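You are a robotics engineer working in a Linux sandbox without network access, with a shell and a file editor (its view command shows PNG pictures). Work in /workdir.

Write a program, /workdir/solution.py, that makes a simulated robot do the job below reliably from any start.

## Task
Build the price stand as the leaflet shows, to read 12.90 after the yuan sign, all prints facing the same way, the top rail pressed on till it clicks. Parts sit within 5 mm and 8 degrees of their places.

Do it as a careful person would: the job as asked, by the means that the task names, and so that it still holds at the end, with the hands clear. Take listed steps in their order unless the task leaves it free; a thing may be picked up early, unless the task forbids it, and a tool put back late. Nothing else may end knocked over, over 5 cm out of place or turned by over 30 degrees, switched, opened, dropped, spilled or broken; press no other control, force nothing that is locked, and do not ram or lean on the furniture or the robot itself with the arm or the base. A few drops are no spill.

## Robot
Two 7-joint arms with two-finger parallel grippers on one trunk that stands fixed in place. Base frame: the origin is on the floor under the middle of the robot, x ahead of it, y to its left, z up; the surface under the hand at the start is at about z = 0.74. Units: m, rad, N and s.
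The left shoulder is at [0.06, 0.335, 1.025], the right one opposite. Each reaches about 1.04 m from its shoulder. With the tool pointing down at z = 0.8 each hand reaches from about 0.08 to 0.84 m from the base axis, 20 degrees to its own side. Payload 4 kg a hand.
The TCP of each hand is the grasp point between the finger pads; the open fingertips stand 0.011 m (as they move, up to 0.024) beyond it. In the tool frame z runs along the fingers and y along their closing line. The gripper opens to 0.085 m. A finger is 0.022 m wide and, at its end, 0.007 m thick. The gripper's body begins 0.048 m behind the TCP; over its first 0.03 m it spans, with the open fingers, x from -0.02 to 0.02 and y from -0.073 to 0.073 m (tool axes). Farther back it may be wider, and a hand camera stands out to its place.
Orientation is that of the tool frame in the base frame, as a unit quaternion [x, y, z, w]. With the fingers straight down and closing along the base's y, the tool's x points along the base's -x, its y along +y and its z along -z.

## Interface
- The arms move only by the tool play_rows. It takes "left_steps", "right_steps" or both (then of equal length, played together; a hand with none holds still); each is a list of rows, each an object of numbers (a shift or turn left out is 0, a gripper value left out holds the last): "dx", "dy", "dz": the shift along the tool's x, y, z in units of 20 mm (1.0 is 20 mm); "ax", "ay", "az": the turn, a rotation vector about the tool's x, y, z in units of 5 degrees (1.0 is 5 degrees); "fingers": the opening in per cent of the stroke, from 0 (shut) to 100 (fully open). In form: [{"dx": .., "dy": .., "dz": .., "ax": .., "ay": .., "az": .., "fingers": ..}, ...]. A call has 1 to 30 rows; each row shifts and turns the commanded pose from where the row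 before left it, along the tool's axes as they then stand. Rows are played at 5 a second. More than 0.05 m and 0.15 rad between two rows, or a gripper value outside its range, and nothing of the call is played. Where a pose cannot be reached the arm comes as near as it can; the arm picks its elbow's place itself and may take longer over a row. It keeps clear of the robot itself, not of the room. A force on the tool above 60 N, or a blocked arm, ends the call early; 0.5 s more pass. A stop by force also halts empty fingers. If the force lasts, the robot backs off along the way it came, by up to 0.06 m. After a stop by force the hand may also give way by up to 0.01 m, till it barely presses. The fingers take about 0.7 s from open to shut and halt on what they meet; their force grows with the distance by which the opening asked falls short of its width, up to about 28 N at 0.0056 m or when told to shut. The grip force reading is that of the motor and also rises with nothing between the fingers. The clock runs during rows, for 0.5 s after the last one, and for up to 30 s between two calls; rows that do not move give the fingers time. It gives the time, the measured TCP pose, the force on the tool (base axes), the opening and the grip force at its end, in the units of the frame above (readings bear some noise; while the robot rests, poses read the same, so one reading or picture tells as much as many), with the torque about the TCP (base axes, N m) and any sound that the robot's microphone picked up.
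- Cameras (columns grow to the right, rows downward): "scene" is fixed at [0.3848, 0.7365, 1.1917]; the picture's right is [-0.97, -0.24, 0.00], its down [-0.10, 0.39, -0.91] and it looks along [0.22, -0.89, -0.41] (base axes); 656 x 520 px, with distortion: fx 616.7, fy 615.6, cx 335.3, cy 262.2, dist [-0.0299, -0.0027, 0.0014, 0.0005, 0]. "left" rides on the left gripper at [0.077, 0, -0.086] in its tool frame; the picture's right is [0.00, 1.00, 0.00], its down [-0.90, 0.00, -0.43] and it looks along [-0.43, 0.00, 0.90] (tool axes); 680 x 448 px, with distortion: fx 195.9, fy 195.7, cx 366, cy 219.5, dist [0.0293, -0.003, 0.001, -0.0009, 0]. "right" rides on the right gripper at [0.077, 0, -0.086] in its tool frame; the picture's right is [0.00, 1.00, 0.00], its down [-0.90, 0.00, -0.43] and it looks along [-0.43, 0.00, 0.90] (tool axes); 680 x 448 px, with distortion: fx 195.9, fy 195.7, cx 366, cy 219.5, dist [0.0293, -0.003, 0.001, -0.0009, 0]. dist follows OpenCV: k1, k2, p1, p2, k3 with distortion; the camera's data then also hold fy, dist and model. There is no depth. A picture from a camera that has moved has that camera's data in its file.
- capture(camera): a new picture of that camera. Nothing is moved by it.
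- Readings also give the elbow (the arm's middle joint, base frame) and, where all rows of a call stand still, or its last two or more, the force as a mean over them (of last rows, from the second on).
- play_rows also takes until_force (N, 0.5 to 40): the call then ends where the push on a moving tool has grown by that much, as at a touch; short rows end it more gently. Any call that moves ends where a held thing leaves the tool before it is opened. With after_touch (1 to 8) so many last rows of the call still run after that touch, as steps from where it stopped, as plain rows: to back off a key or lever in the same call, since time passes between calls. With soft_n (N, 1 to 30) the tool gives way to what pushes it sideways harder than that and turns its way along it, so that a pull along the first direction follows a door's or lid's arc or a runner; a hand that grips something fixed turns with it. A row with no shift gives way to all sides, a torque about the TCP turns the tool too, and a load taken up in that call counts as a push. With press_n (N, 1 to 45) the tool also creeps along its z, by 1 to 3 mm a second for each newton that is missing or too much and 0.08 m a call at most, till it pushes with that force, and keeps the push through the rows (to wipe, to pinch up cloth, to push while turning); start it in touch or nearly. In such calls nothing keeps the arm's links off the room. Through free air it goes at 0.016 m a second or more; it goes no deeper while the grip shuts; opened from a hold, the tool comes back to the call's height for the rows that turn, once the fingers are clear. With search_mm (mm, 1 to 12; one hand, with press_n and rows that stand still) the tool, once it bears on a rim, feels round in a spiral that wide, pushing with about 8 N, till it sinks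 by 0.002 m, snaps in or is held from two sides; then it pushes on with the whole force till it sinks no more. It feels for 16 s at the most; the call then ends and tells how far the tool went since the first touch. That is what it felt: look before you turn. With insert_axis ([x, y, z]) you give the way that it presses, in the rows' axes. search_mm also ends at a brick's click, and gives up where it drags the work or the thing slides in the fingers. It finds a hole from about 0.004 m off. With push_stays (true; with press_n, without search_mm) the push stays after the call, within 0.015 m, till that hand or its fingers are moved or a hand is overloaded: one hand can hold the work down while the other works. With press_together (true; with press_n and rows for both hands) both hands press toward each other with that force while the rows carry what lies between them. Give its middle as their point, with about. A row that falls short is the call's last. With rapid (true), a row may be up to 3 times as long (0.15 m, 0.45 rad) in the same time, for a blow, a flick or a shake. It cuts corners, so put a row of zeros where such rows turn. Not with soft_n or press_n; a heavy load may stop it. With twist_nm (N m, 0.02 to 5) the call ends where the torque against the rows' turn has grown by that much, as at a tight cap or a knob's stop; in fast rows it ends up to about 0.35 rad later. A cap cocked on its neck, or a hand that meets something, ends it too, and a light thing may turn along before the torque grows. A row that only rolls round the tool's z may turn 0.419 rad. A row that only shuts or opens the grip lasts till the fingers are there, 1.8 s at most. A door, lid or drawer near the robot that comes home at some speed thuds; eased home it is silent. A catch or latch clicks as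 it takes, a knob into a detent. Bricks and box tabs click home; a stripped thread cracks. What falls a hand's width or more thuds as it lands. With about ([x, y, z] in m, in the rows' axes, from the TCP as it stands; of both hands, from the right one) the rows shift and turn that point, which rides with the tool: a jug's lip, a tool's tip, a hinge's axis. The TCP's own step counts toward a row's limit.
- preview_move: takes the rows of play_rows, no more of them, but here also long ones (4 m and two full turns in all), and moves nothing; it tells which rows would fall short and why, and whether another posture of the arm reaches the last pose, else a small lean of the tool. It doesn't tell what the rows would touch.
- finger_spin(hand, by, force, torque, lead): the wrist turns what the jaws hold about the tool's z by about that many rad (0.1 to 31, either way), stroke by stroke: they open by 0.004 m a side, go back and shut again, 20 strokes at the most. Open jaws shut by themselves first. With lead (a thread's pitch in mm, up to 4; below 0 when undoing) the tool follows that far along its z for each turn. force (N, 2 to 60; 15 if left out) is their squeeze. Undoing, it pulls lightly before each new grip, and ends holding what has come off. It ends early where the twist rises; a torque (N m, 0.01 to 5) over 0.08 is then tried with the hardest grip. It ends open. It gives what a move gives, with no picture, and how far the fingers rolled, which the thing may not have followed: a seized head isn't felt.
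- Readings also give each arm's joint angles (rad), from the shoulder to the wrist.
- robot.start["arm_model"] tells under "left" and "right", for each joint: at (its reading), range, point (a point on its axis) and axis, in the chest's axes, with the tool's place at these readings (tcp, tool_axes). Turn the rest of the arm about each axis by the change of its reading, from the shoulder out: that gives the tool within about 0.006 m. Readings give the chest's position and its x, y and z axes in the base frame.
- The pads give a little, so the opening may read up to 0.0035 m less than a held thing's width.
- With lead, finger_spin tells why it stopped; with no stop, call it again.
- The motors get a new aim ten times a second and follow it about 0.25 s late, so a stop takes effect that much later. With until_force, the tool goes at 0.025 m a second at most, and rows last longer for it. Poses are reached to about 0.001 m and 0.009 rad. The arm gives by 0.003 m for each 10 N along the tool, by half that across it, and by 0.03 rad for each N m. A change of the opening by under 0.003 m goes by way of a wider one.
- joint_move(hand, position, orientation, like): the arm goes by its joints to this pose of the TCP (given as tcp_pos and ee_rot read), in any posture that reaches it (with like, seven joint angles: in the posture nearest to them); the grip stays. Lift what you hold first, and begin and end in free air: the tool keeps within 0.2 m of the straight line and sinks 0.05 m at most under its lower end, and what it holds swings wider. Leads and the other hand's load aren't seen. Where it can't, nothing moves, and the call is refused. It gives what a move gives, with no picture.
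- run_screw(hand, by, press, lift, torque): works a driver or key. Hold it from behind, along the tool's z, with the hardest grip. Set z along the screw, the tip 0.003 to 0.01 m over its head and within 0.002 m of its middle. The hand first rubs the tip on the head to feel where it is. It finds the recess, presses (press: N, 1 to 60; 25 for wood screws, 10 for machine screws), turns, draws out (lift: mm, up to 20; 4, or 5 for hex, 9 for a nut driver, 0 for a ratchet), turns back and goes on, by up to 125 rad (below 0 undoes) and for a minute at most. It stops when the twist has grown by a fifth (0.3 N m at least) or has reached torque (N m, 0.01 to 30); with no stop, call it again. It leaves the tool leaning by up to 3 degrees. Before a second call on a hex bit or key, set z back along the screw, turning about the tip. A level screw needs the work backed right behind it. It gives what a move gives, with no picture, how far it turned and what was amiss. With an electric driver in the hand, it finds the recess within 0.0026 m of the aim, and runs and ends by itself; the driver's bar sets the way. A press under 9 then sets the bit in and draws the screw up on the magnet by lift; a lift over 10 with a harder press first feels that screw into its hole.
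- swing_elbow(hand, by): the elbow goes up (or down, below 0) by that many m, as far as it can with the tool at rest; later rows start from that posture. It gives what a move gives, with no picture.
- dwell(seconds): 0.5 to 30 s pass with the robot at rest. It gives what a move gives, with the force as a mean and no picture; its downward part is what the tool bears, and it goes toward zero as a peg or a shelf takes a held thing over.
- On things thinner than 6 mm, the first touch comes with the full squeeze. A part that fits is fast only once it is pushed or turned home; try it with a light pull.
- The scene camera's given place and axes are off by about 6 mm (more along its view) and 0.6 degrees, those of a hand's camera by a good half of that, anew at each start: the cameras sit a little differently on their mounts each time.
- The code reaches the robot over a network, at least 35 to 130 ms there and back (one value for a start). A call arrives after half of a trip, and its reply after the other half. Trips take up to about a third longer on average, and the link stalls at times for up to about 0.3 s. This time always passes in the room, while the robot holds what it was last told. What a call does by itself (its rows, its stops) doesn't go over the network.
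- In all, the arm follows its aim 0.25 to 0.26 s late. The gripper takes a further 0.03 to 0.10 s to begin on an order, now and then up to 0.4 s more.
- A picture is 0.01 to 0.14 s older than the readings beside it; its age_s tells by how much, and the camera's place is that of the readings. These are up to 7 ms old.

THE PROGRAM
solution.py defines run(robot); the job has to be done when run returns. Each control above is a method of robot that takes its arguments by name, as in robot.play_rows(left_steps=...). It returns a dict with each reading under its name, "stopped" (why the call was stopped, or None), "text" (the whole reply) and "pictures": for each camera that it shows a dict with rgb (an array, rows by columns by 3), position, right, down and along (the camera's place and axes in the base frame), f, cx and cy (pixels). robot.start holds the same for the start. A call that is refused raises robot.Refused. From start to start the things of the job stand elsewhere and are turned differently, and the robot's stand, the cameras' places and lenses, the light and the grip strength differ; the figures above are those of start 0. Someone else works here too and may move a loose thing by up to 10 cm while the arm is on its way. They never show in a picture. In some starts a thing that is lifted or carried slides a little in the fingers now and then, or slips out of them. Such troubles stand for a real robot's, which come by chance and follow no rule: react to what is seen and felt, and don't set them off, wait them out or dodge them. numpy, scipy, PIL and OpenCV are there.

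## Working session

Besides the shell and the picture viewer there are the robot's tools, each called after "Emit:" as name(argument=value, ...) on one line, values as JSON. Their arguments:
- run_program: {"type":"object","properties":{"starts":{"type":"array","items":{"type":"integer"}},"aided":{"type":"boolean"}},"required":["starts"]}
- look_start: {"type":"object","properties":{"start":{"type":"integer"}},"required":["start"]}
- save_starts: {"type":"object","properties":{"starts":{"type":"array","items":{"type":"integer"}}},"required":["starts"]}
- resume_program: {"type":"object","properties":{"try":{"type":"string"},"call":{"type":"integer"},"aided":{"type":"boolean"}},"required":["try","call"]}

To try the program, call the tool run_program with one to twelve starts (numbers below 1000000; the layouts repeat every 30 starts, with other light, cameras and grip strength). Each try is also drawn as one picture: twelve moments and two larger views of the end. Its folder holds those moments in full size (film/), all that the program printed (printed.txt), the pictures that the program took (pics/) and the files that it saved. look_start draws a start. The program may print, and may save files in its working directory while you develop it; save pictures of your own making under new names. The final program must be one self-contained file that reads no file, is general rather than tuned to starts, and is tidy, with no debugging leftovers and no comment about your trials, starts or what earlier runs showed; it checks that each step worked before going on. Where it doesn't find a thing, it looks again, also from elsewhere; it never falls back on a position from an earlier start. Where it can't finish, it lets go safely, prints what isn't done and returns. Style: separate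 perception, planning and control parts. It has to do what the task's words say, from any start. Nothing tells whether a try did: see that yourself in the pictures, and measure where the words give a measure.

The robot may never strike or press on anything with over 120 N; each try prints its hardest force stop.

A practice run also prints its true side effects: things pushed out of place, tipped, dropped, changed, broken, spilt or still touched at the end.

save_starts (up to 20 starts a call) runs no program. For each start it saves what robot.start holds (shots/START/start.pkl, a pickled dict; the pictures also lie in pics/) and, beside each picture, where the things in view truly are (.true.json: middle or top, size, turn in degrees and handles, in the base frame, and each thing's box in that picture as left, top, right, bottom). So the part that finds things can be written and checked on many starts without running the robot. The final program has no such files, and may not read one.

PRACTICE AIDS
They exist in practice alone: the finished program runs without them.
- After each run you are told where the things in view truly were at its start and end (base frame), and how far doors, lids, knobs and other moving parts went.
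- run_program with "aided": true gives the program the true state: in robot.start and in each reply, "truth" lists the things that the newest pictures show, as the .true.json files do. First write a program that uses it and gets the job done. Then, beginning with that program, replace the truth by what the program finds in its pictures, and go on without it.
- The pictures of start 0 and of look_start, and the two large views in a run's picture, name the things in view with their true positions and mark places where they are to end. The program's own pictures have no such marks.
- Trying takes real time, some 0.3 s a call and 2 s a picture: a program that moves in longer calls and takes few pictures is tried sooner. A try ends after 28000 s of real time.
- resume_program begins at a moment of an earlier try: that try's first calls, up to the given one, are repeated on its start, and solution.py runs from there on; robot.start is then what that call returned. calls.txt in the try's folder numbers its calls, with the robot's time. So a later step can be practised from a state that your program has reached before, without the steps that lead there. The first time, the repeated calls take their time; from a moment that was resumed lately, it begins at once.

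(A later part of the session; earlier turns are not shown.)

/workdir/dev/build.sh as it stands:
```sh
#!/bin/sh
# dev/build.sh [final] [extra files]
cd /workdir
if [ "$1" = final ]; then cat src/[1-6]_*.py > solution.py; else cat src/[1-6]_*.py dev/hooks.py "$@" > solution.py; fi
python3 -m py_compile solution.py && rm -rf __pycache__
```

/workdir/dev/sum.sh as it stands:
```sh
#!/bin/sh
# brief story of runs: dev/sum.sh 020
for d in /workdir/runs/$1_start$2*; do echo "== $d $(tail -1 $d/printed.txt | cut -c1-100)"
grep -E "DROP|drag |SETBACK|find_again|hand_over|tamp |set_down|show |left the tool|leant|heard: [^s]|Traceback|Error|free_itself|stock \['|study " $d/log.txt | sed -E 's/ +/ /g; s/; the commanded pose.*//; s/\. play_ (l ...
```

```bash
cd /workdir; cat src/5_control.py; cat dev/hooks.py
```

```text
# ======================================================================================
# Control
# ======================================================================================

ELBOW_UP = [0.0, 0.5, -0.3, 1.5, 0.15, 1.15, 1.5]
ROW_KEYS = ("dx", "dy", "dz", "ax", "ay", "az")
ROW_UNITS = np.repeat([0.02, np.radians(5)], 3)


class Setback(Exception):
    """A step didn't go as planned; the scene says how things stand now."""

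    def __init__(self, reason, stuck=None):
        super().__init__(reason)
        self.stuck = stuck  # the arm that needs a fresh posture


class Rig:
    """The link to the robot, and both arms."""

    def __init__(self, robot, scene):
        self.robot, self.scene, self.readings = robot, scene, robot.start
        self.heard_click = False
        self.arms = {side: Arm(self, side) for side in SIDE}

    def call(self, control, **arguments):
        try:
            self.readings = getattr(self.robot, control)(**arguments)
        except self.robot.Refused as refusal:
            raise Setback(f"{control} was refused: {refusal}") from refusal
        heard = [line for line in self.readings["text"].splitlines() if line.startswith("heard")]
        self.heard_click |= any("snap" in line or "click" in line for line in heard)
        for arm in self.arms.values():
            arm.update()
        for arm in self.arms.values():
            arm.check_load()
        return self.readings["stopped"]

    def look(self, *arms):
        """A new view from each of these arms' cameras."""
        views = []
        for arm in arms:
            picture = self.robot.capture(camera=arm.side)["pictures"][arm.side]
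            axes = [picture[axis] for axis in ("right", "down", "along")]
            tool = frame(nearest_rotation(axes), picture["position"]) @ inv(MOUNT)
            arm.offsets.append(tool[:3, 3] - arm.reading[:3, 3])
            arm.update()
            tools = {arm.side: tool, arm.other.side: arm.other.offset @ arm.other.reading}
            hands = {s: (hand_body(self.scene.hands[s].opening), tools[s]) for s in SIDE}
            views.append(View(arm.side, picture, hands, self.scene))
        return views


class Arm:
    """Moves one hand, and keeps the scene's record of it up to date."""

    def __init__(self, rig, side):
        self.rig, self.scene, self.side = rig, rig.scene, side
        self.offsets = []  # of the camera's given place from the pose that is read
        start = rig.robot.start
        chest = frame(nearest_rotation(start["chest axes"]), start["chest position"])
        self.hand = self.scene.hands[side] = Hand(side, Chain(start["arm_model"][side], chest))
        self.update()

    def read(self, what):
        return self.rig.readings[f"{self.side}_{what}"]

    @property
    def other(self):
        return self.rig.arms[other_side(self.side)]

    @property
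    def reading(self):
        return frame(Rotation.from_quat(self.read("ee_rot")).as_matrix(), self.read("tcp_pos"))

    @property
    def offset(self):
        return shift(*np.median(self.offsets, axis=0)) if self.offsets else EYE

    @property
    def pose(self):
        return self.scene.errors[self.side, "arm"] @ self.offset @ self.reading

    def update(self):
        hand = self.hand
        hand.pose, hand.opening = self.pose, self.read("gripper_width")
        hand.angles = np.array(self.read("joint angles"))
        if hand.load:
            self.scene.poses[hand.load] = hand.pose @ inv(hand.grip.pose)

    def check_load(self):
        name = self.hand.load
        if name and self.hand.opening < max(1.5 * MM, self.hand.grip.width - 7 * MM):
            self.hand.load = None
            self.scene.forget(name)
            raise Setback(f"the {name} left the fingers")

    # ---- Short moves ----

    def play(self, rows, **options):
        """Plays rows. Says whether they were stopped, which only a guard may do."""
        stopped = self.rig.call("play_rows", **{f"{self.side}_steps": rows}, **options)
        if stopped and not options:
            raise Setback(f"the {self.side} arm was stopped: {stopped}", self)
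        return bool(stopped)

    def follow(self, poses, step=0.04, opening=None, **options):
        """Goes through poses in straight lines. Says whether a guard stopped it."""
        aims = [self.pose]
        for goal in poses:
            start, whole = aims[-1], untwist(inv(aims[-1]) @ goal)
            count = int(max(norm(whole[:3]) / step, norm(whole[3:]) / 0.145)) + 1
            aims += [start @ twist(whole * (k + 1) / count) for k in range(count)]
        steps = [untwist(inv(a) @ b) / ROW_UNITS for a, b in zip(aims, aims[1:])]
        rows = [dict(zip(ROW_KEYS, values.tolist())) for values in steps]
        if opening is not None:
            rows[0]["fingers"] = min(100.0, 100 * opening / STROKE)
        size = 30 if options else 14
        for first in range(0, len(rows), size):
            if self.play(rows[first : first + size], **options):
                return True
            distance, angle = gap(self.pose, aims[min(first + size, len(rows))])
            if not options and (distance > 0.016 or angle > 6):
                raise Setback(f"the {self.side} arm fell short", self)
        return False

    def settle(self, goal):
        """Goes to a pose nearby as exactly as the arm can."""
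        self.follow([goal], step=0.01)
        for _ in range(4):
            error = self.pose[:3, 3] - goal[:3, 3]
            if norm(error[:2]) < 0.6 * MM and abs(error[2]) < MM and gap(self.pose, goal)[1] < 0.4:
                break
            self.follow([shift(z=2 * MM) @ goal, goal])

    def lift(self, height, step=0.008):
        self.follow([shift(z=height) @ self.pose], step)

    def back_off(self, distance, step=0.015):
        self.follow([self.pose @ shift(z=-distance)], step)

    def pushing_down(self, force):
        return {"press_n": force, "insert_axis": (-self.pose[2, :3]).tolist()}

    def press(self, force, rows, **options):
        """Pushes straight down for the time of some rows."""
        self.play([{}] * rows, **self.pushing_down(force), **options)

    def wipe(self, force, way):
        """Shifts the hand while it pushes straight down."""
        self.press(force, 4)
        self.follow([shift(*way) @ self.pose], step=0.004, **self.pushing_down(force))

    # ---- Long moves ----

    def go(self, goal, opening=None):
        """Goes to a pose over whatever is in the way. Says whether there was a way."""
        widest = max(self.hand.opening, opening or 0)
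        poses = route(self.scene, replace(self.hand, opening=widest), goal)
        if poses is None:
            return False
        if poses[0, 2, 3] > self.pose[2, 3] + 3 * MM:
            self.follow(poses[:1], step=0.025)
        self.follow([*poses[2:-1:2], poses[-1]], opening=opening)
        sag = SHOULDER[2] + elbow_and_wrist(self.side, self.pose)[0][2] - self.read("elbow")[2]
        if sag > 0.02:
            self.rig.call("swing_elbow", hand=self.side, by=sag - 5 * MM)
        if poses[-1, 2, 3] > goal[2, 3] + MM:
            self.follow([goal], step=0.025)
        return True

    def go_past(self, goal, opening=None):
        """As go, but if need be after the other hand has made room."""
        if self.go(goal, opening):
            return True
        for make_room in () if self.other.hand.load else (self.other.park, self.other.raise_up):
            if make_room() and self.go(goal, opening):
                return True
        return False

    def go_first(self, choices, goal_of=lambda choice: choice, opening=None):
        """Goes to the first of some choices to which there is a way. Gives that choice."""
        for choice in itertools.islice(choices, 8):
            if self.go_past(goal_of(choice), opening):
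                return choice
        raise Setback(f"the {self.side} hand finds no way", self)

    def is_at(self, pose):
        return gap(self.pose, pose)[0] < 0.02

    def park(self):
        """Takes the hand out of the way. Says whether that changed anything."""
        away = self.is_at(park_pose(self.side)) or self.is_at(raised_pose(self.side))
        return not away and self.go(park_pose(self.side))

    def raise_up(self):
        return not self.is_at(raised_pose(self.side)) and self.go(raised_pose(self.side))

    def home(self):
        """Goes by the joints from high up to the park pose, with the elbow up."""
        goal = park_pose(self.side)
        pose = {
            "position": goal[:3, 3].tolist(),
            "orientation": Rotation.from_matrix(goal[:3, :3]).as_quat().tolist(),
        }
        self.rig.call("joint_move", hand=self.side, like=ELBOW_UP, **pose)

    def free_itself(self):
        """Gets out of a posture from which the arm can't go on."""
        with suppress(Setback):
            self.park()
        if not self.is_at(park_pose(self.side)):
            inward = shift(min(0, 0.55 - self.pose[0, 3]) / 2, 0, 1.12 - self.pose[2, 3])
            with suppress(Setback):
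                self.follow([shift(z=0.06) @ self.pose, inward @ self.pose], step=0.02)
        self.home()

    # ---- The fingers ----

    def set_fingers(self, opening):
        self.play([{"fingers": min(100.0, 100 * opening / STROKE)}])

    def close_on(self, name, grasp):
        """Comes in to a grasp from just behind it, shuts the fingers and checks the width."""
        grip, tool = grasp.grip, grasp.tool(self.scene.poses[name])
        self.settle(tool @ shift(z=-30 * MM))
        if grip.shallow:
            touched = self.follow([tool @ shift(z=-3 * MM)], until_force=4)
            touched = touched or self.follow([tool @ shift(z=4 * MM)], step=MM, until_force=2.5)
        else:
            touched = self.follow([tool], step=0.005, until_force=5)
        if carry(inv(tool), self.pose[:3, 3])[2] < -4 * MM:
            self.back_off(30 * MM)
            raise Setback(f"the fingers met something on the way to the {name}")
        if touched:
            self.back_off(finger_reach(grip.width) - finger_reach(grasp.opening) + 0.5 * MM)
        self.set_fingers(0)
        if not max(1.5 * MM, grip.width - 3.5 * MM) < self.hand.opening < grip.width + 2.5 * MM:
            self.set_fingers(grasp.opening)
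            self.back_off(30 * MM)
            raise Setback(f"the fingers didn't close on the {name} as they should")
        slide = carry(inv(tool), self.pose[:3, 3]) * [1, 0, 1]
        self.hand.load, self.scene.rests[name] = name, self.scene.poses[name]
        self.hand.grip, self.hand.setbacks = replace(grip, pose=grip.pose @ shift(*slide)), 0
        self.update()

    def let_go(self, spare=12 * MM):
        """Opens the fingers a little and draws them back."""
        self.hand.load = None
        self.set_fingers(self.hand.grip.width + spare)
        self.back_off(APPROACH)




# ---------------- development logging (not in the final file) ----------------
import warnings; warnings.simplefilter('ignore', UserWarning)
import pickle, time, traceback, copy
np.set_printoptions(suppress=True, linewidth=200, precision=4)
_LOG = open('log.txt', 'w'); _SHOTS = []; _ST = {'d': 0, 'rig': None, 'truth': {}}
_TRUE = {'price stand foot':'foot','square pole':'pole','figure cassette':'cassette','yuan sign tile':'tile yuan','figure one tile':'tile 1','figure two tile':'tile 2','figure nine tile':'tile 9','figure nought tile':'tile 0','sale star':'star','name plate':'name plate','top rail':'top rail','figure five tile':'tile 5','figure seven tile':'tile 7'}
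def _log(*a): print('%6.1f' % (_ST['rig'].readings['clock'] if _ST['rig'] else 0), '  ' * _ST['d'], *a, file=_LOG, flush=True)
def _p(p): return '(%.1f %.1f %.1f|%.1f %.1f %.1f)' % tuple(np.r_[p[:3, 3] * 1000, Rotation.from_matrix(p[:3, :3]).as_euler('xyz', degrees=True)])
def _s(a):
    if isinstance(a, np.ndarray): return _p(a) if a.shape == (4, 4) else str(a.round(3)) if a.size < 7 else 'arr'
    if isinstance(a, Arm): return a.side
    if isinstance(a, Grasp): return 'grasp(%s w%.0f o%.0f %s)' % (a.side, a.grip.width * 1000, a.opening * 1000, _p(a.grip.pose))
    if isinstance(a, (float, np.floating)): return '%.3f' % a
    if isinstance(a, (str, int, bool, np.bool_)): return str(a)
    if isinstance(a, tuple): return ' '.join(map(_s, a))
    return ''
def _terr(n):
    t = _ST['truth'].get(n); sc = _ST['rig'].scene
    if t is None or n not in sc.poses: return ''
    return 'ERR %s %.1f' % (((carry(sc.poses[n], KINDS[n].body.middle) - t['centre']) * 1000).round(1), wrap(heading(sc.poses[n][:3, 0]) - t['yaw']))
def _wrap(cls, name):
    f = getattr(cls, name)
    def g(self, *a, **k):
        _log(name, getattr(self, 'side', ''), *map(_s, a)); _ST['d'] += 1
        try: return f(self, *a, **k)
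        except Setback as e:
            if not hasattr(e, 'told'): e.told = 1; _log('SETBACK', e)
            raise
        finally: _ST['d'] -= 1
    setattr(cls, name, g)
for _n in 'take_hold drag set_down hand_over insert tamp do_step stand_down'.split(): _wrap(Builder, _n)
for _n in 'find_again study show survey'.split(): _wrap(Scout, _n)
for _n in 'close_on free_itself'.split(): _wrap(Arm, _n)
_call = Rig.call
def _c(self, control, **k):
    _ST['rig'] = self
    try: return _call(self, control, **k)
    finally:
        r = self.readings; extra = [l[:130] for l in r['text'].split('\n') if l and not l.startswith(('hardest', 'stops so', 'left_', 'right_', 'chest', 'clock')) and 'changed by as much' not in l and 'joints allow' not in l]
        side = k.get('hand') or ('left' if 'left_steps' in k else 'right'); o = {a: b for a, b in k.items() if a in ('press_n', 'until_force', 'search_mm')}
        if extra or o or control == 'swing_elbow' or k.get(side + '_steps') == [{'fingers': 0.0}]: _log('.', control[:5], side, o, (self.arms[side].pose[:3, 3] * 1000).round(1), r[side + '_gripper_width'], r[side + '_wrist_force'], r[side + '_elbow'] if control == 'swing_elbow' else '', extra)
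Rig.call = _c
_look = Rig.look
def _l(self, *arms):
    cap = self.robot.capture; got = []
    class R:
        def __getattr__(s, n): return getattr(rob, n)
        def capture(s, **k):
            r = cap(**k); got.append(r); return r
    rob = self.robot; self.robot = R()
    try: V = _look(self, *arms)
    finally: self.robot = rob
    _ST['truth'] = {}
    for v, r in zip(V, got):
        T = {_TRUE.get(t['name']): t for t in r.get('truth') or []}; _ST['truth'].update(T)
        pic = dict(r['pictures'][v.side]); v.index = len(_SHOTS)
        _SHOTS.append(dict(side=v.side, picture=pic, hands={s: (self.arms[s].hand.opening, p) for s, (b, p) in v.readings.items()}, truth=T, poses=dict(self.scene.poses), errors=dict(self.scene.errors), seated=list(self.scene.seated), clock=self.readings['clock'], fixtures={n: (b.corners, p) for n, (b, p) in self.scene.fixtures.items()}, grips={s: (h.load, h.grip and (h.grip.pose, h.grip.width, h.grip.pose), h.pose) for s, h in self.scene.hands.items()}))
    return V
Rig.look = _l
_go = Arm.go
def _g(self, goal, opening=None):
    try: ok = _go(self, goal, opening)
    except Setback: _log('go FAILED', self.side, _p(goal), 'at', _p(self.pose), self.read('joint angles')); raise
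    _log('go' if ok else 'NO WAY', self.side, (coordinates(goal) * [1000, 1000, 1000, 57.3, 57.3, 57.3]).round(), *(['j67', np.degrees(self.read('joint angles')[5:]).round(), 'ey', self.read('elbow')[1]] if ok else []))
    return ok
Arm.go = _g
_bf = best_fit; _last = []
def best_fit(scene, views, name, guesses, loose):
    r = _bf(scene, views, name, guesses, loose); _last[:] = [r]; return r
_cf = Scout.confirm
def _f(self, views, name, loose, **k):
    old = self.scene.poses[name]
    try: _cf(self, views, name, loose, **k)
    finally: _log('confirm', name, [v.index for v in views], 'sup %.2f' % _last[0][1], 'moved', _p(inv(old) @ _last[0][0]), _terr(name))
Scout.confirm = _f
_cs = Scout.check_seat
def _f2(self, views, name):
    try: _cs(self, views, name)
    finally: _log('check_seat', name, [v.index for v in views], 'sup %.2f' % _last[0][1], *(['off seat', _p(inv(self.scene.nearest_seat(name, self.scene.poses[name])) @ self.scene.poses[name]), self.scene.seating(name), _terr(name)] if name in self.scene.poses else []))
Scout.check_seat = _f2
_in = Scout.inspect
def _i(self):
    r = _in(self); sc = self.scene
    _log('inspect', r, len(_SHOTS), *['%s %s' % (n[-4:], (carry(inv(sc.seat(n)), sc.aligned(n, sc.poses[n])[:3, 3]) * 1000).round(0)) for n in SEATS]); return r
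Scout.inspect = _i
_ml = measure_load
def measure_load(scene, views, hand, **k):
    old = hand.grip.pose; r = _ml(scene, views, hand, **k)
    _log('load', hand.load, [v.index for v in views], 'sup %.2f' % r, 'slid', _p(old @ inv(hand.grip.pose)), _terr(hand.load), 'off seat', _p(inv(scene.nearest_seat(hand.load, scene.poses[hand.load])) @ scene.poses[hand.load]) if len(views) > 1 else '')
    return r
_rw = right_way_round
def right_way_round(scene, views, name, pose, *a, **k):
    r = _rw(scene, views, name, pose, *a, **k); _log('way round', name, [v.index for v in views][-4:], _p(r[0]), 'lead %.1f' % r[1], 'sup %.2f' % support(scene, views, name, r[0])); return r
_ts = take_stock
def take_stock(scene, views):
    r = _ts(scene, views); _ST['truth'] = {n: t for s in _SHOTS for n, t in s['truth'].items()}
    _log('stock', r, *[_p(e) for e in scene.errors.values()])
    for n, p in scene.poses.items(): _log('   ', n, _p(p), '%.2f' % support(scene, views, n, p), _terr(n))
    return r
_run = run
def run(robot):
    try: _run(robot)
    except Exception: _log(traceback.format_exc()); print(traceback.format_exc()[-400:])
    finally: pickle.dump(_SHOTS, open('shots.pkl', 'wb'))
```

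```bash
cd /workdir; export OMP_NUM_THREADS=1; (timeout 500 python3 dev/dry.py 0 1 2 > /tmp/d1 2>&1 &  timeout 500 python3 dev/dry.py 3 4 5 > /tmp/d2 2>&1; wait); tail -n 5 /tmp/d1 /tmp/d2 | cut -c1-200; sh dev/build.sh; grep -c "DROP" solution.py; wc -l solution.py; cat dev/sum2.sh; cat dev/ends.py
```

```text
==> /tmp/d1 <==
0 True clock 337 cpu 32 elbow-wall 0.29 foot:r28/15 cassette:l3/0 top rail:l20/0
1 True clock 305 cpu 25 elbow-wall 0.20 foot:l28/0 cassette:l3/0 top rail:l20/0
2 True clock 355 cpu 23 elbow-wall 0.13 top rail:l20/0 foot:l28/0 cassette:l50/15 tile 1:r5/20 top rail:l20/0

==> /tmp/d2 <==
3 True clock 334 cpu 28 elbow-wall 0.24 top rail:l20/0 foot:r28/0 cassette:l3/0 top rail:l38/24
4 True clock 322 cpu 26 elbow-wall 0.16 top rail:l20/0 foot:l28/0 cassette:l3/0 top rail:l38/25
5 True clock 318 cpu 21 elbow-wall 0.27 foot:r28/0 cassette:l3/0 top rail:l20/0
0
2554 solution.py
#!/bin/sh
sh /workdir/dev/sum.sh $1 $2 | sed -E 's/SETBACK/!/g; s/(^| |;) ?[0-9]+\.[0-9] /\1/g; s/find_again [a-z 0-9]*;/FA;/g; s/study [a-z 0-9]*;/st;/g; s/the fingers/tf/g; s/name plate/plate/g; s/(left|right) \[.heard: thud.\];//g; s/! the [a-z 0-9]* left tf;/!fell;/g; s/\/workdir\/runs\///; s/\[.stopped in row [0-9]+ \([a-z ]*\)://g; s/; +/;/g; s/ as they should//g' | cut -c1-${3:-1500}
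# the end pictures and the last close views of some runs
import sys,glob,cv2,numpy as np,pickle
ims=[]
for r in sys.argv[1:]:
    d=sorted(glob.glob(f'/workdir/runs/*_start{r}'))[-1]
    f=cv2.imread(d+'/film.png')[600:,60:580]; S=pickle.load(open(d+'/shots.pkl','rb'))
    row=[f]+[cv2.resize(s['picture']['rgb'][:360,100:600,::-1],(556,400)) for s in S[-2:]]
    ims.append(np.hstack(row))
cv2.imwrite('/workdir/v/a.png',np.vstack(ims))
```

Emit:
run_program(starts=[420,421,422,423,424,425,426,427,428,429], aided=false)

```text
start 420: the program ran to its end; ended at 566 s after 370 calls; force stops 0; side effects: none; picture: runs/024_start420/film.png
truly, at the start (base frame, m): price stand foot middle [0.728, -0.066, 0.766], turned -85.0 degrees; square pole middle [0.555, 0.07, 0.788], turned -90.0 degrees; figure cassette middle [0.74, 0.16, 0.796], turned -90.0 degrees; yuan sign tile middle [0.55, -0.36, 0.777], turned -90.0 degrees; figure one tile middle [0.7, -0.24, 0.777], turned -90.0 degrees; figure two tile middle [0.625, -0.3, 0.777], turned -90.0 degrees; figure nine tile middle [0.55, -0.24, 0.777], turned -90.0 degrees; figure nought tile middle [0.625, -0.24, 0.777], turned -90.0 degrees; sale star middle [0.701, -0.345, 0.784], turned -90.0 degrees; name plate middle [0.555, 0.19, 0.764], turned -90.0 degrees; top rail middle [0.66, 0.201, 0.758], turned 69.0 degrees; figure five tile middle [0.55, -0.3, 0.777], turned -90.0 degrees; figure seven tile middle [0.625, -0.36, 0.777], turned -90.0 degrees; cup price ticket middle [0.645, 0.36, 0.767], turned -180.0 degrees
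truly, at the end (base frame, m): price stand foot middle [0.438, -0.081, 0.766], turned -85.0 degrees; square pole middle [0.45, -0.08, 0.8], turned -85.0 degrees; figure cassette middle [0.45, -0.08, 0.864], turned -85.0 degrees; yuan sign tile middle [0.442, 0.0, 0.882], turned -85.0 degrees; figure one tile middle [0.447, -0.04, 0.882], turned -85.0 degrees; figure two tile middle [0.45, -0.079, 0.882], turned -84.0 degrees; figure nine tile middle [0.454, -0.119, 0.882], turned -84.0 degrees; figure nought tile middle [0.458, -0.159, 0.882], turned -84.0 degrees; sale star middle [0.452, -0.08, 0.956], turned -85.0 degrees; name plate middle [0.396, -0.086, 0.776], turned -85.0 degrees; top rail middle [0.45, -0.08, 0.918], turned 95.0 degrees; figure five tile middle [0.55, -0.3, 0.777], turned -90.0 degrees; figure seven tile middle [0.625, -0.36, 0.777], turned -90.0 degrees; cup price ticket middle [0.645, 0.36, 0.767], turned -180.0 degrees; shelf divider middle [0.665, 0.405, 0.791], turned 0.0 degrees; shelf divider middle [0.665, 0.45, 0.791], turned 0.0 degrees
The price stand is built.

start 421: the program ran to its end; ended at 1426 s after 731 calls; force stops 0; side effects: none; picture: runs/024_start421/film.png
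truly, at the start (base frame, m): price stand foot middle [0.625, 0.008, 0.766], turned -11.0 degrees; square pole middle [0.555, 0.17, 0.788], turned -90.0 degrees; figure cassette middle [0.74, 0.26, 0.796], turned -90.0 degrees; yuan sign tile middle [0.55, -0.26, 0.777], turned -90.0 degrees; figure one tile middle [0.7, -0.14, 0.777], turned -90.0 degrees; figure two tile middle [0.625, -0.2, 0.777], turned -90.0 degrees; figure nine tile middle [0.55, -0.14, 0.777], turned -90.0 degrees; figure nought tile middle [0.625, -0.14, 0.777], turned -90.0 degrees; sale star middle [0.701, -0.245, 0.784], turned -90.0 degrees; name plate middle [0.555, 0.29, 0.764], turned -90.0 degrees; top rail middle [0.633, 0.303, 0.758], turned -73.0 degrees; figure five tile middle [0.55, -0.2, 0.777], turned -90.0 degrees; figure seven tile middle [0.625, -0.26, 0.777], turned -90.0 degrees; cup price ticket middle [0.645, 0.46, 0.767], turned -180.0 degrees; shelf divider middle [0.665, 0.505, 0.791], turned 0.0 degrees; shelf divider middle [0.665, 0.55, 0.791], turned 0.0 degrees
truly, at the end (base frame, m): price stand foot middle [0.453, 0.011, 0.766], turned -10.0 degrees; square pole middle [0.445, 0.01, 0.801], turned 152.0 degrees; figure cassette middle [0.74, 0.26, 0.796], turned -90.0 degrees; yuan sign tile middle [0.55, -0.26, 0.777], turned -90.0 degrees; figure one tile middle [0.7, -0.14, 0.777], turned -90.0 degrees; figure two tile middle [0.625, -0.2, 0.777], turned -90.0 degrees; figure nine tile middle [0.55, -0.14, 0.777], turned -90.0 degrees; figure nought tile middle [0.625, -0.14, 0.777], turned -90.0 degrees; sale star middle [0.701, -0.245, 0.784], turned -90.0 degrees; name plate middle [0.446, -0.03, 0.776], turned -10.0 degrees; top rail middle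 [0.633, 0.303, 0.758], turned -73.0 degrees; figure five tile middle [0.55, -0.2, 0.777], turned -90.0 degrees; figure seven tile middle [0.625, -0.26, 0.777], turned -90.0 degrees; cup price ticket middle [0.645, 0.46, 0.767], turned -180.0 degrees; shelf divider middle [0.665, 0.505, 0.791], turned 0.0 degrees; green paper cup middle [0.555, 0.627, 0.765], turned -105.0 degrees
Stopped (pole: there is no free grip on the pole). Not done: pole, cassette, tile yuan, tile 1, tile 2, tile 9, tile 0, top rail, star.

start 422: the program ran to its end; ended at 800 s after 499 calls; force stops 0; side effects: none; picture: runs/024_start422/film.png
truly, at the start (base frame, m): price stand foot middle [0.494, -0.031, 0.766], turned 86.0 degrees; square pole middle [0.605, 0.17, 0.788], turned -90.0 degrees; figure cassette middle [0.79, 0.26, 0.796], turned -90.0 degrees; yuan sign tile middle [0.6, -0.26, 0.777], turned -90.0 degrees; figure one tile middle [0.75, -0.14, 0.777], turned -90.0 degrees; figure two tile middle [0.675, -0.2, 0.777], turned -90.0 degrees; figure nine tile middle [0.6, -0.14, 0.777], turned -90.0 degrees; figure nought tile middle [0.675, -0.14, 0.777], turned -90.0 degrees; sale star middle [0.751, -0.245, 0.784], turned -90.0 degrees; name plate middle [0.605, 0.29, 0.764], turned -90.0 degrees; top rail middle [0.581, 0.099, 0.752], turned -175.0 degrees; figure five tile middle [0.6, -0.2, 0.777], turned -90.0 degrees; figure seven tile middle [0.675, -0.26, 0.777], turned -90.0 degrees; cup price ticket middle [0.695, 0.46, 0.767], turned -180.0 degrees; shelf divider middle [0.715, 0.505, 0.791], turned 0.0 degrees
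truly, at the end (base frame, m): price stand foot middle [0.481, 0.01, 0.766], turned 85.0 degrees; square pole middle [0.469, 0.011, 0.8], turned 175.0 degrees; figure cassette middle [0.469, 0.011, 0.864], turned 85.0 degrees; yuan sign tile middle [0.463, -0.069, 0.882], turned 86.0 degrees; figure one tile middle [0.466, -0.029, 0.882], turned 86.0 degrees; figure two tile middle [0.47, 0.011, 0.882], turned 85.0 degrees; figure nine tile middle [0.472, 0.051, 0.882], turned 85.0 degrees; figure nought tile middle [0.476, 0.091, 0.882], turned -95.0 degrees; sale star middle [0.467, 0.011, 0.956], turned 85.0 degrees; name plate middle [0.523, 0.007, 0.776], turned 85.0 degrees; top rail middle [0.469, 0.011, 0.918], turned -95.0 degrees; cup price ticket middle [0.695, 0.46, 0.767], turned -180.0 degrees; shelf divider middle [0.715, 0.505, 0.791], turned 0.0 degrees; shelf divider middle [0.715, 0.55, 0.791], turned 0.0 degrees; figure five tile middle [0.6, -0.2, 0.777], turned -90.0 degrees; figure seven tile middle [0.675, -0.26, 0.777], turned -90.0 degrees
The price stand is built.

start 423: the program ran to its end; ended at 538 s after 369 calls; force stops 0; side effects: none; picture: runs/024_start423/film.png
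truly, at the start (base frame, m): price stand foot middle [0.68, -0.033, 0.766], turned -108.0 degrees; square pole middle [0.555, 0.12, 0.788], turned -90.0 degrees; figure cassette middle [0.74, 0.21, 0.796], turned -90.0 degrees; yuan sign tile middle [0.55, -0.31, 0.777], turned -90.0 degrees; figure one tile middle [0.7, -0.19, 0.777], turned -90.0 degrees; figure two tile middle [0.625, -0.25, 0.777], turned -90.0 degrees; figure nine tile middle [0.55, -0.19, 0.777], turned -90.0 degrees; figure nought tile middle [0.625, -0.19, 0.777], turned -90.0 degrees; sale star middle [0.701, -0.295, 0.784], turned -90.0 degrees; name plate middle [0.555, 0.24, 0.764], turned -90.0 degrees; top rail middle [0.443, -0.051, 0.752], turned 90.0 degrees; figure five tile middle [0.55, -0.25, 0.777], turned -90.0 degrees; figure seven tile middle [0.625, -0.31, 0.777], turned -90.0 degrees
truly, at the end (base frame, m): price stand foot middle [0.442, -0.024, 0.766], turned -109.0 degrees; square pole middle [0.453, -0.028, 0.8], turned -109.0 degrees; figure cassette middle [0.454, -0.028, 0.864], turned -109.0 degrees; yuan sign tile middle [0.479, 0.048, 0.882], turned -109.0 degrees; figure one tile middle [0.467, 0.011, 0.882], turned -109.0 degrees; figure two tile middle [0.454, -0.027, 0.882], turned -109.0 degrees; figure nine tile middle [0.441, -0.065, 0.882], turned -109.0 degrees; figure nought tile middle [0.428, -0.103, 0.882], turned -109.0 degrees; sale star middle [0.454, -0.027, 0.956], turned -109.0 degrees; name plate middle [0.402, -0.01, 0.776], turned -109.0 degrees; top rail middle [0.454, -0.028, 0.918], turned 71.0 degrees; figure five tile middle [0.55, -0.25, 0.777], turned -90.0 degrees; figure seven tile middle [0.625, -0.31, 0.777], turned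 -90.0 degrees; green paper cup middle [0.555, 0.577, 0.765], turned -105.0 degrees; shelf divider middle [0.665, 0.455, 0.791], turned 0.0 degrees
The price stand is built.

start 424: the program ran to its end; ended at 484 s after 303 calls; force stops 0; side effects: none; picture: runs/024_start424/film.png
truly, at the start (base frame, m): price stand foot middle [0.623, 0.017, 0.766], turned -86.0 degrees; square pole middle [0.555, 0.17, 0.788], turned -90.0 degrees; figure cassette middle [0.74, 0.26, 0.796], turned -90.0 degrees; yuan sign tile middle [0.55, -0.26, 0.777], turned -90.0 degrees; figure one tile middle [0.7, -0.14, 0.777], turned -90.0 degrees; figure two tile middle [0.625, -0.2, 0.777], turned -90.0 degrees; figure nine tile middle [0.55, -0.14, 0.777], turned -90.0 degrees; figure nought tile middle [0.625, -0.14, 0.777], turned -90.0 degrees; sale star middle [0.701, -0.245, 0.784], turned -90.0 degrees; name plate middle [0.555, 0.29, 0.764], turned -90.0 degrees; top rail middle [0.446, 0.035, 0.752], turned -104.0 degrees; figure five tile middle [0.55, -0.2, 0.777], turned -90.0 degrees; figure seven tile middle [0.625, -0.26, 0.777], turned -90.0 degrees; cup price ticket middle [0.645, 0.46, 0.767], turned -180.0 degrees; shelf divider middle [0.665, 0.505, 0.791], turned 0.0 degrees; shelf divider middle [0.665, 0.55, 0.791], turned 0.0 degrees
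truly, at the end (base frame, m): price stand foot middle [0.437, 0.019, 0.766], turned -86.0 degrees; square pole middle [0.449, 0.02, 0.8], turned -176.0 degrees; figure cassette middle [0.449, 0.02, 0.864], turned -86.0 degrees; yuan sign tile middle [0.444, 0.1, 0.882], turned -86.0 degrees; figure one tile middle [0.447, 0.06, 0.882], turned -86.0 degrees; figure two tile middle [0.45, 0.02, 0.882], turned -86.0 degrees; figure nine tile middle [0.452, -0.019, 0.882], turned -86.0 degrees; figure nought tile middle [0.455, -0.059, 0.882], turned -86.0 degrees; sale star middle [0.45, 0.02, 0.956], turned -86.0 degrees; name plate middle [0.395, 0.017, 0.776], turned -86.0 degrees; top rail middle [0.449, 0.02, 0.918], turned -86.0 degrees; figure five tile middle [0.55, -0.2, 0.777], turned -90.0 degrees; figure seven tile middle [0.625, -0.26, 0.777], turned -90.0 degrees; green paper cup middle [0.555, 0.627, 0.765], turned -105.0 degrees
The price stand is built.

start 425: the program ran to its end; ended at 510 s after 337 calls; force stops 0; side effects: none; picture: runs/024_start425/film.png
truly, at the start (base frame, m): price stand foot middle [0.576, -0.038, 0.766], turned 97.0 degrees; square pole middle [0.555, 0.12, 0.788], turned -90.0 degrees; figure cassette middle [0.74, 0.21, 0.796], turned -90.0 degrees; yuan sign tile middle [0.55, -0.31, 0.777], turned -90.0 degrees; figure one tile middle [0.7, -0.19, 0.777], turned -90.0 degrees; figure two tile middle [0.625, -0.25, 0.777], turned -90.0 degrees; figure nine tile middle [0.55, -0.19, 0.777], turned -90.0 degrees; figure nought tile middle [0.625, -0.19, 0.777], turned -90.0 degrees; sale star middle [0.701, -0.295, 0.784], turned -90.0 degrees; name plate middle [0.555, 0.24, 0.764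], turned -90.0 degrees; top rail middle [0.637, 0.209, 0.758], turned -94.0 degrees; figure five tile middle [0.55, -0.25, 0.777], turned -90.0 degrees; figure seven tile middle [0.625, -0.31, 0.777], turned -90.0 degrees; cup price ticket middle [0.645, 0.41, 0.767], turned -180.0 degrees; shelf divider middle [0.665, 0.455, 0.791], turned 0.0 degrees; shelf divider middle [0.665, 0.5, 0.791], turned 0.0 degrees
truly, at the end (base frame, m): price stand foot middle [0.464, -0.031, 0.766], turned 97.0 degrees; square pole middle [0.452, -0.032, 0.8], turned -83.0 degrees; figure cassette middle [0.452, -0.032, 0.864], turned 97.0 degrees; yuan sign tile middle [0.463, -0.111, 0.882], turned 97.0 degrees; figure one tile middle [0.458, -0.071, 0.882], turned 97.0 degrees; figure two tile middle [0.453, -0.032, 0.882], turned 97.0 degrees; figure nine tile middle [0.448, 0.007, 0.882], turned 97.0 degrees; figure nought tile middle [0.443, 0.047, 0.882], turned 97.0 degrees; sale star middle [0.452, -0.032, 0.956], turned 97.0 degrees; name plate middle [0.507, -0.025, 0.776], turned 97.0 degrees; top rail middle [0.452, -0.032, 0.918], turned -83.0 degrees; figure five tile middle [0.55, -0.25, 0.777], turned -90.0 degrees; figure seven tile middle [0.625, -0.31, 0.777], turned -90.0 degrees; cup price ticket middle [0.645, 0.41, 0.767], turned -180.0 degrees; green paper cup middle [0.555, 0.577, 0.765], turned -105.0 degrees; shelf divider middle [0.665, 0.455, 0.791], turned 0.0 degrees
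The price stand is built.

start 426: the program ran to its end; ended at 544 s after 347 calls; force stops 0; side effects: none; picture: runs/024_start426/film.png
truly, at the start (base frame, m): price stand foot middle [0.499, -0.036, 0.766], turned 75.0 degrees; square pole middle [0.605, 0.12, 0.788], turned -90.0 degrees; figure cassette middle [0.79, 0.21, 0.796], turned -90.0 degrees; yuan sign tile middle [0.6, -0.31, 0.777], turned -90.0 degrees; figure one tile middle [0.75, -0.19, 0.777], turned -90.0 degrees; figure two tile middle [0.675, -0.25, 0.777], turned -90.0 degrees; figure nine tile middle [0.6, -0.19, 0.777], turned -90.0 degrees; figure nought tile middle [0.675, -0.19, 0.777], turned -90.0 degrees; sale star middle [0.751, -0.295, 0.784], turned -90.0 degrees; name plate middle [0.605, 0.24, 0.764], turned -90.0 degrees; top rail middle [0.507, 0.303, 0.752], turned -83.0 degrees; figure five tile middle [0.6, -0.25, 0.777], turned -90.0 degrees; figure seven tile middle [0.675, -0.31, 0.777], turned -90.0 degrees; cup price ticket middle [0.695, 0.41, 0.767], turned -180.0 degrees; shelf divider middle [0.715, 0.455, 0.791], turned 0.0 degrees; shelf divider middle [0.715, 0.5, 0.791], turned 0.0 degrees
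truly, at the end (base frame, m): price stand foot middle [0.499, -0.036, 0.766], turned 75.0 degrees; square pole middle [0.488, -0.033, 0.8], turned 165.0 degrees; figure cassette middle [0.488, -0.033, 0.864], turned 75.0 degrees; yuan sign tile middle [0.467, -0.11, 0.882], turned 75.0 degrees; figure one tile middle [0.478, -0.072, 0.882], turned 75.0 degrees; figure two tile middle [0.488, -0.034, 0.882], turned 75.0 degrees; figure nine tile middle [0.498, 0.005, 0.882], turned 75.0 degrees; figure nought tile middle [0.509, 0.044, 0.882], turned 75.0 degrees; sale star middle [0.486, -0.033, 0.956], turned 75.0 degrees; name plate middle [0.541, -0.048, 0.776], turned 75.0 degrees; top rail middle [0.488, -0.033, 0.918], turned -105.0 degrees; figure five tile middle [0.6, -0.25, 0.777], turned -90.0 degrees; figure seven tile middle [0.675, -0.31, 0.777], turned -90.0 degrees; green paper cup middle [0.605, 0.577, 0.765], turned -105.0 degrees; cup price ticket middle [0.695, 0.41, 0.767], turned -180.0 degrees; shelf divider middle [0.715, 0.455, 0.791], turned 0.0 degrees
The price stand is built.

start 427: the program ran to its end; ended at 659 s after 440 calls; force stops 0; side effects: none; picture: runs/024_start427/film.png
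truly, at the start (base frame, m): price stand foot middle [0.621, -0.014, 0.766], turned 155.0 degrees; square pole middle [0.605, 0.17, 0.788], turned -90.0 degrees; figure cassette middle [0.79, 0.26, 0.796], turned -90.0 degrees; yuan sign tile middle [0.6, -0.26, 0.777], turned -90.0 degrees; figure one tile middle [0.75, -0.14, 0.777], turned -90.0 degrees; figure two tile middle [0.675, -0.2, 0.777], turned -90.0 degrees; figure nine tile middle [0.6, -0.14, 0.777], turned -90.0 degrees; figure nought tile middle [0.675, -0.14, 0.777], turned -90.0 degrees; sale star middle [0.751, -0.245, 0.784], turned -90.0 degrees; name plate middle [0.605, 0.29, 0.764], turned -90.0 degrees; top rail middle [0.664, 0.29, 0.758], turned -86.0 degrees; figure five tile middle [0.6, -0.2, 0.777], turned -90.0 degrees; figure seven tile middle [0.675, -0.26, 0.777], turned -90.0 degrees; cup price ticket middle [0.695, 0.46, 0.767], turned -180.0 degrees
truly, at the end (base frame, m): price stand foot middle [0.485, 0.028, 0.766], turned 154.0 degrees; square pole middle [0.48, 0.017, 0.8], turned 64.0 degrees; figure cassette middle [0.48, 0.017, 0.864], turned 153.0 degrees; yuan sign tile middle [0.552, -0.019, 0.882], turned 153.0 degrees; figure one tile middle [0.516, 0.0, 0.882], turned 153.0 degrees; figure two tile middle [0.48, 0.018, 0.882], turned 153.0 degrees; figure nine tile middle [0.445, 0.036, 0.882], turned 153.0 degrees; figure nought tile middle [0.41, 0.054, 0.882], turned 153.0 degrees; sale star middle [0.479, 0.016, 0.956], turned 153.0 degrees; top rail middle [0.48, 0.017, 0.918], turned 153.0 degrees; figure five tile middle [0.6, -0.2, 0.777], turned -90.0 degrees; figure seven tile middle [0.675, -0.26, 0.777], turned -90.0 degrees; cup price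 ticket middle [0.695, 0.46, 0.767], turned -180.0 degrees; green paper cup middle [0.605, 0.627, 0.765], turned -105.0 degrees; shelf divider middle [0.715, 0.505, 0.791], turned 0.0 degrees; shelf divider middle [0.715, 0.55, 0.791], turned 0.0 degrees
The price stand is built.

start 428: the program ran to its end; ended at 619 s after 393 calls; force stops 0; side effects: none; picture: runs/024_start428/film.png
truly, at the start (base frame, m): price stand foot middle [0.525, 0.021, 0.766], turned -74.0 degrees; square pole middle [0.605, 0.17, 0.788], turned -90.0 degrees; figure cassette middle [0.79, 0.26, 0.796], turned -90.0 degrees; yuan sign tile middle [0.6, -0.26, 0.777], turned -90.0 degrees; figure one tile middle [0.75, -0.14, 0.777], turned -90.0 degrees; figure two tile middle [0.675, -0.2, 0.777], turned -90.0 degrees; figure nine tile middle [0.6, -0.14, 0.777], turned -90.0 degrees; figure nought tile middle [0.675, -0.14, 0.777], turned -90.0 degrees; sale star middle [0.751, -0.245, 0.784], turned -90.0 degrees; name plate middle [0.605, 0.29, 0.764], turned -90.0 degrees; top rail middle [0.503, 0.34, 0.752], turned 82.0 degrees; figure five tile middle [0.6, -0.2, 0.777], turned -90.0 degrees; figure seven tile middle [0.675, -0.26, 0.777], turned -90.0 degrees; cup price ticket middle [0.695, 0.46, 0.767], turned -180.0 degrees; shelf divider middle [0.715, 0.505, 0.791], turned 0.0 degrees
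truly, at the end (base frame, m): price stand foot middle [0.466, 0.017, 0.766], turned -73.0 degrees; figure cassette middle [0.477, 0.02, 0.864], turned -73.0 degrees; sale star middle [0.479, 0.02, 0.956], turned -73.0 degrees; name plate middle [0.423, 0.004, 0.776], turned -73.0 degrees; top rail middle [0.477, 0.02, 0.918], turned 107.0 degrees; figure five tile middle [0.6, -0.2, 0.777], turned -90.0 degrees; figure seven tile middle [0.675, -0.26, 0.777], turned -90.0 degrees; cup price ticket middle [0.695, 0.46, 0.767], turned -180.0 degrees; green paper cup middle [0.605, 0.627, 0.765], turned -105.0 degrees; shelf divider middle [0.715, 0.505, 0.791], turned 0.0 degrees; shelf divider middle [0.715, 0.55, 0.791], turned 0.0 degrees
The price stand is built.

start 429: the program ran to its end; ended at 718 s after 454 calls; force stops 0; side effects: none; picture: runs/024_start429/film.png
truly, at the start (base frame, m): price stand foot middle [0.421, 0.019, 0.766], turned 144.0 degrees; square pole middle [0.555, 0.17, 0.788], turned -90.0 degrees; figure cassette middle [0.74, 0.26, 0.796], turned -90.0 degrees; yuan sign tile middle [0.55, -0.26, 0.777], turned -90.0 degrees; figure one tile middle [0.7, -0.14, 0.777], turned -90.0 degrees; figure two tile middle [0.625, -0.2, 0.777], turned -90.0 degrees; figure nine tile middle [0.55, -0.14, 0.777], turned -90.0 degrees; figure nought tile middle [0.625, -0.14, 0.777], turned -90.0 degrees; sale star middle [0.701, -0.245, 0.784], turned -90.0 degrees; name plate middle [0.555, 0.29, 0.764], turned -90.0 degrees; top rail middle [0.649, 0.084, 0.756], turned 91.0 degrees; figure five tile middle [0.55, -0.2, 0.777], turned -90.0 degrees; figure seven tile middle [0.625, -0.26, 0.777], turned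 -90.0 degrees; cup price ticket middle [0.645, 0.46, 0.767], turned -180.0 degrees; shelf divider middle [0.665, 0.505, 0.791], turned 0.0 degrees; shelf divider middle [0.665, 0.55, 0.791], turned 0.0 degrees
truly, at the end (base frame, m): price stand foot middle [0.421, 0.019, 0.766], turned 144.0 degrees; square pole middle [0.414, 0.01, 0.8], turned -126.0 degrees; figure cassette middle [0.414, 0.01, 0.864], turned 144.0 degrees; yuan sign tile middle [0.478, -0.037, 0.882], turned 144.0 degrees; figure one tile middle [0.446, -0.014, 0.882], turned 144.0 degrees; figure two tile middle [0.414, 0.01, 0.882], turned 144.0 degrees; figure nine tile middle [0.382, 0.033, 0.882], turned 144.0 degrees; figure nought tile middle [0.349, 0.057, 0.882], turned 144.0 degrees; sale star middle [0.413, 0.008, 0.956], turned 144.0 degrees; name plate middle [0.446, 0.054, 0.776], turned 144.0 degrees; top rail middle [0.414, 0.01, 0.918], turned 144.0 degrees; figure five tile middle [0.55, -0.2, 0.777], turned -90.0 degrees; figure seven tile middle [0.625, -0.26, 0.777], turned -90.0 degrees; cup price ticket middle [0.645, 0.46, 0.767], turned -180.0 degrees; shelf divider middle [0.665, 0.505, 0.791], turned 0.0 degrees; green paper cup middle [0.555, 0.627, 0.765], turned -105.0 degrees
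The price stand is built.
```

```bash
cd /workdir; sh dev/sum2.sh 024 "" 900; python3 dev/ends.py 421 422 428
```

```text
== 024_start420 The price stand is built.
! the foot isn't where it was;FA;st;st;FA;left  the held thing left the tool;st;
== 024_start421 Stopped (pole: there is no free grip on the pole). Not done: pole, cassette, tile yuan, tile 1, tile
st;! the pole has shifted in tf;! the left arm fell short;free_itself left;! the pole isn't to be seen in its seat;FA;st;st;st;st;st;! the pole isn't to be seen;FA;st;st;st;st;! the pole isn't to be seen;FA;st;st;st;! the pole isn't to be seen;FA;st;st;st;st;! the pole isn't to be seen;FA;st;st;st;st;drag pole;! there is no free grip on the pole;FA;st;drag pole;! there is no free grip on the pole;FA;st;st;st;st;! the pole isn't to be seen;FA;st;st;st;drag pole;! there is no free grip on the pole;FA;st;drag pole;! there is no free grip on the pole;FA;st;drag pole;! there is no free grip on the pole;FA;st;drag pole;! there is no free grip on the pole;FA;st;drag pole;! there is no free grip on the pole;! pole: there is no free grip on the pole;
== 024_start422 The price stand is built.
set_down left ;st;!fell;FA;right  the held thing left the tool;st;hand_over left;! the tile 2 isn't to be seen in its seat;FA;st;right ['heard: thud', 'stopped in row 14 (right hand): the held thing left the tool;!fell;FA;st;hand_over right;left ['heard: thud', 'stopped in row 8 (left hand): the held thing left the tool;!fell;FA;st;
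== 024_start423 The price stand is built.
set_down right ;st;
== 024_start424 The price stand is built.
set_down right ;st;
== 024_start425 The price stand is built.
st;
== 024_start426 The price stand is built.
FA;right  the held thing left the tool;st;
== 024_start427 The price stand is built.
stock ['tile 1', 'tile 1'];st;left  the held thing left the tool;!fell;FA;st;st;
== 024_start428 The price stand is built.
stock ['tile 1', 'tile 1'];st;! tf didn't close on the plate;FA;st;
== 024_start429 The price stand is built.
!fell;FA;left  the held thing left the tool;st;hand_over left;right ['heard: thud', 'stopped in row 13 (right hand): the held thing left the tool;!fell;FA;st;set_down left ;FA;st;hand_over left;show left;
```

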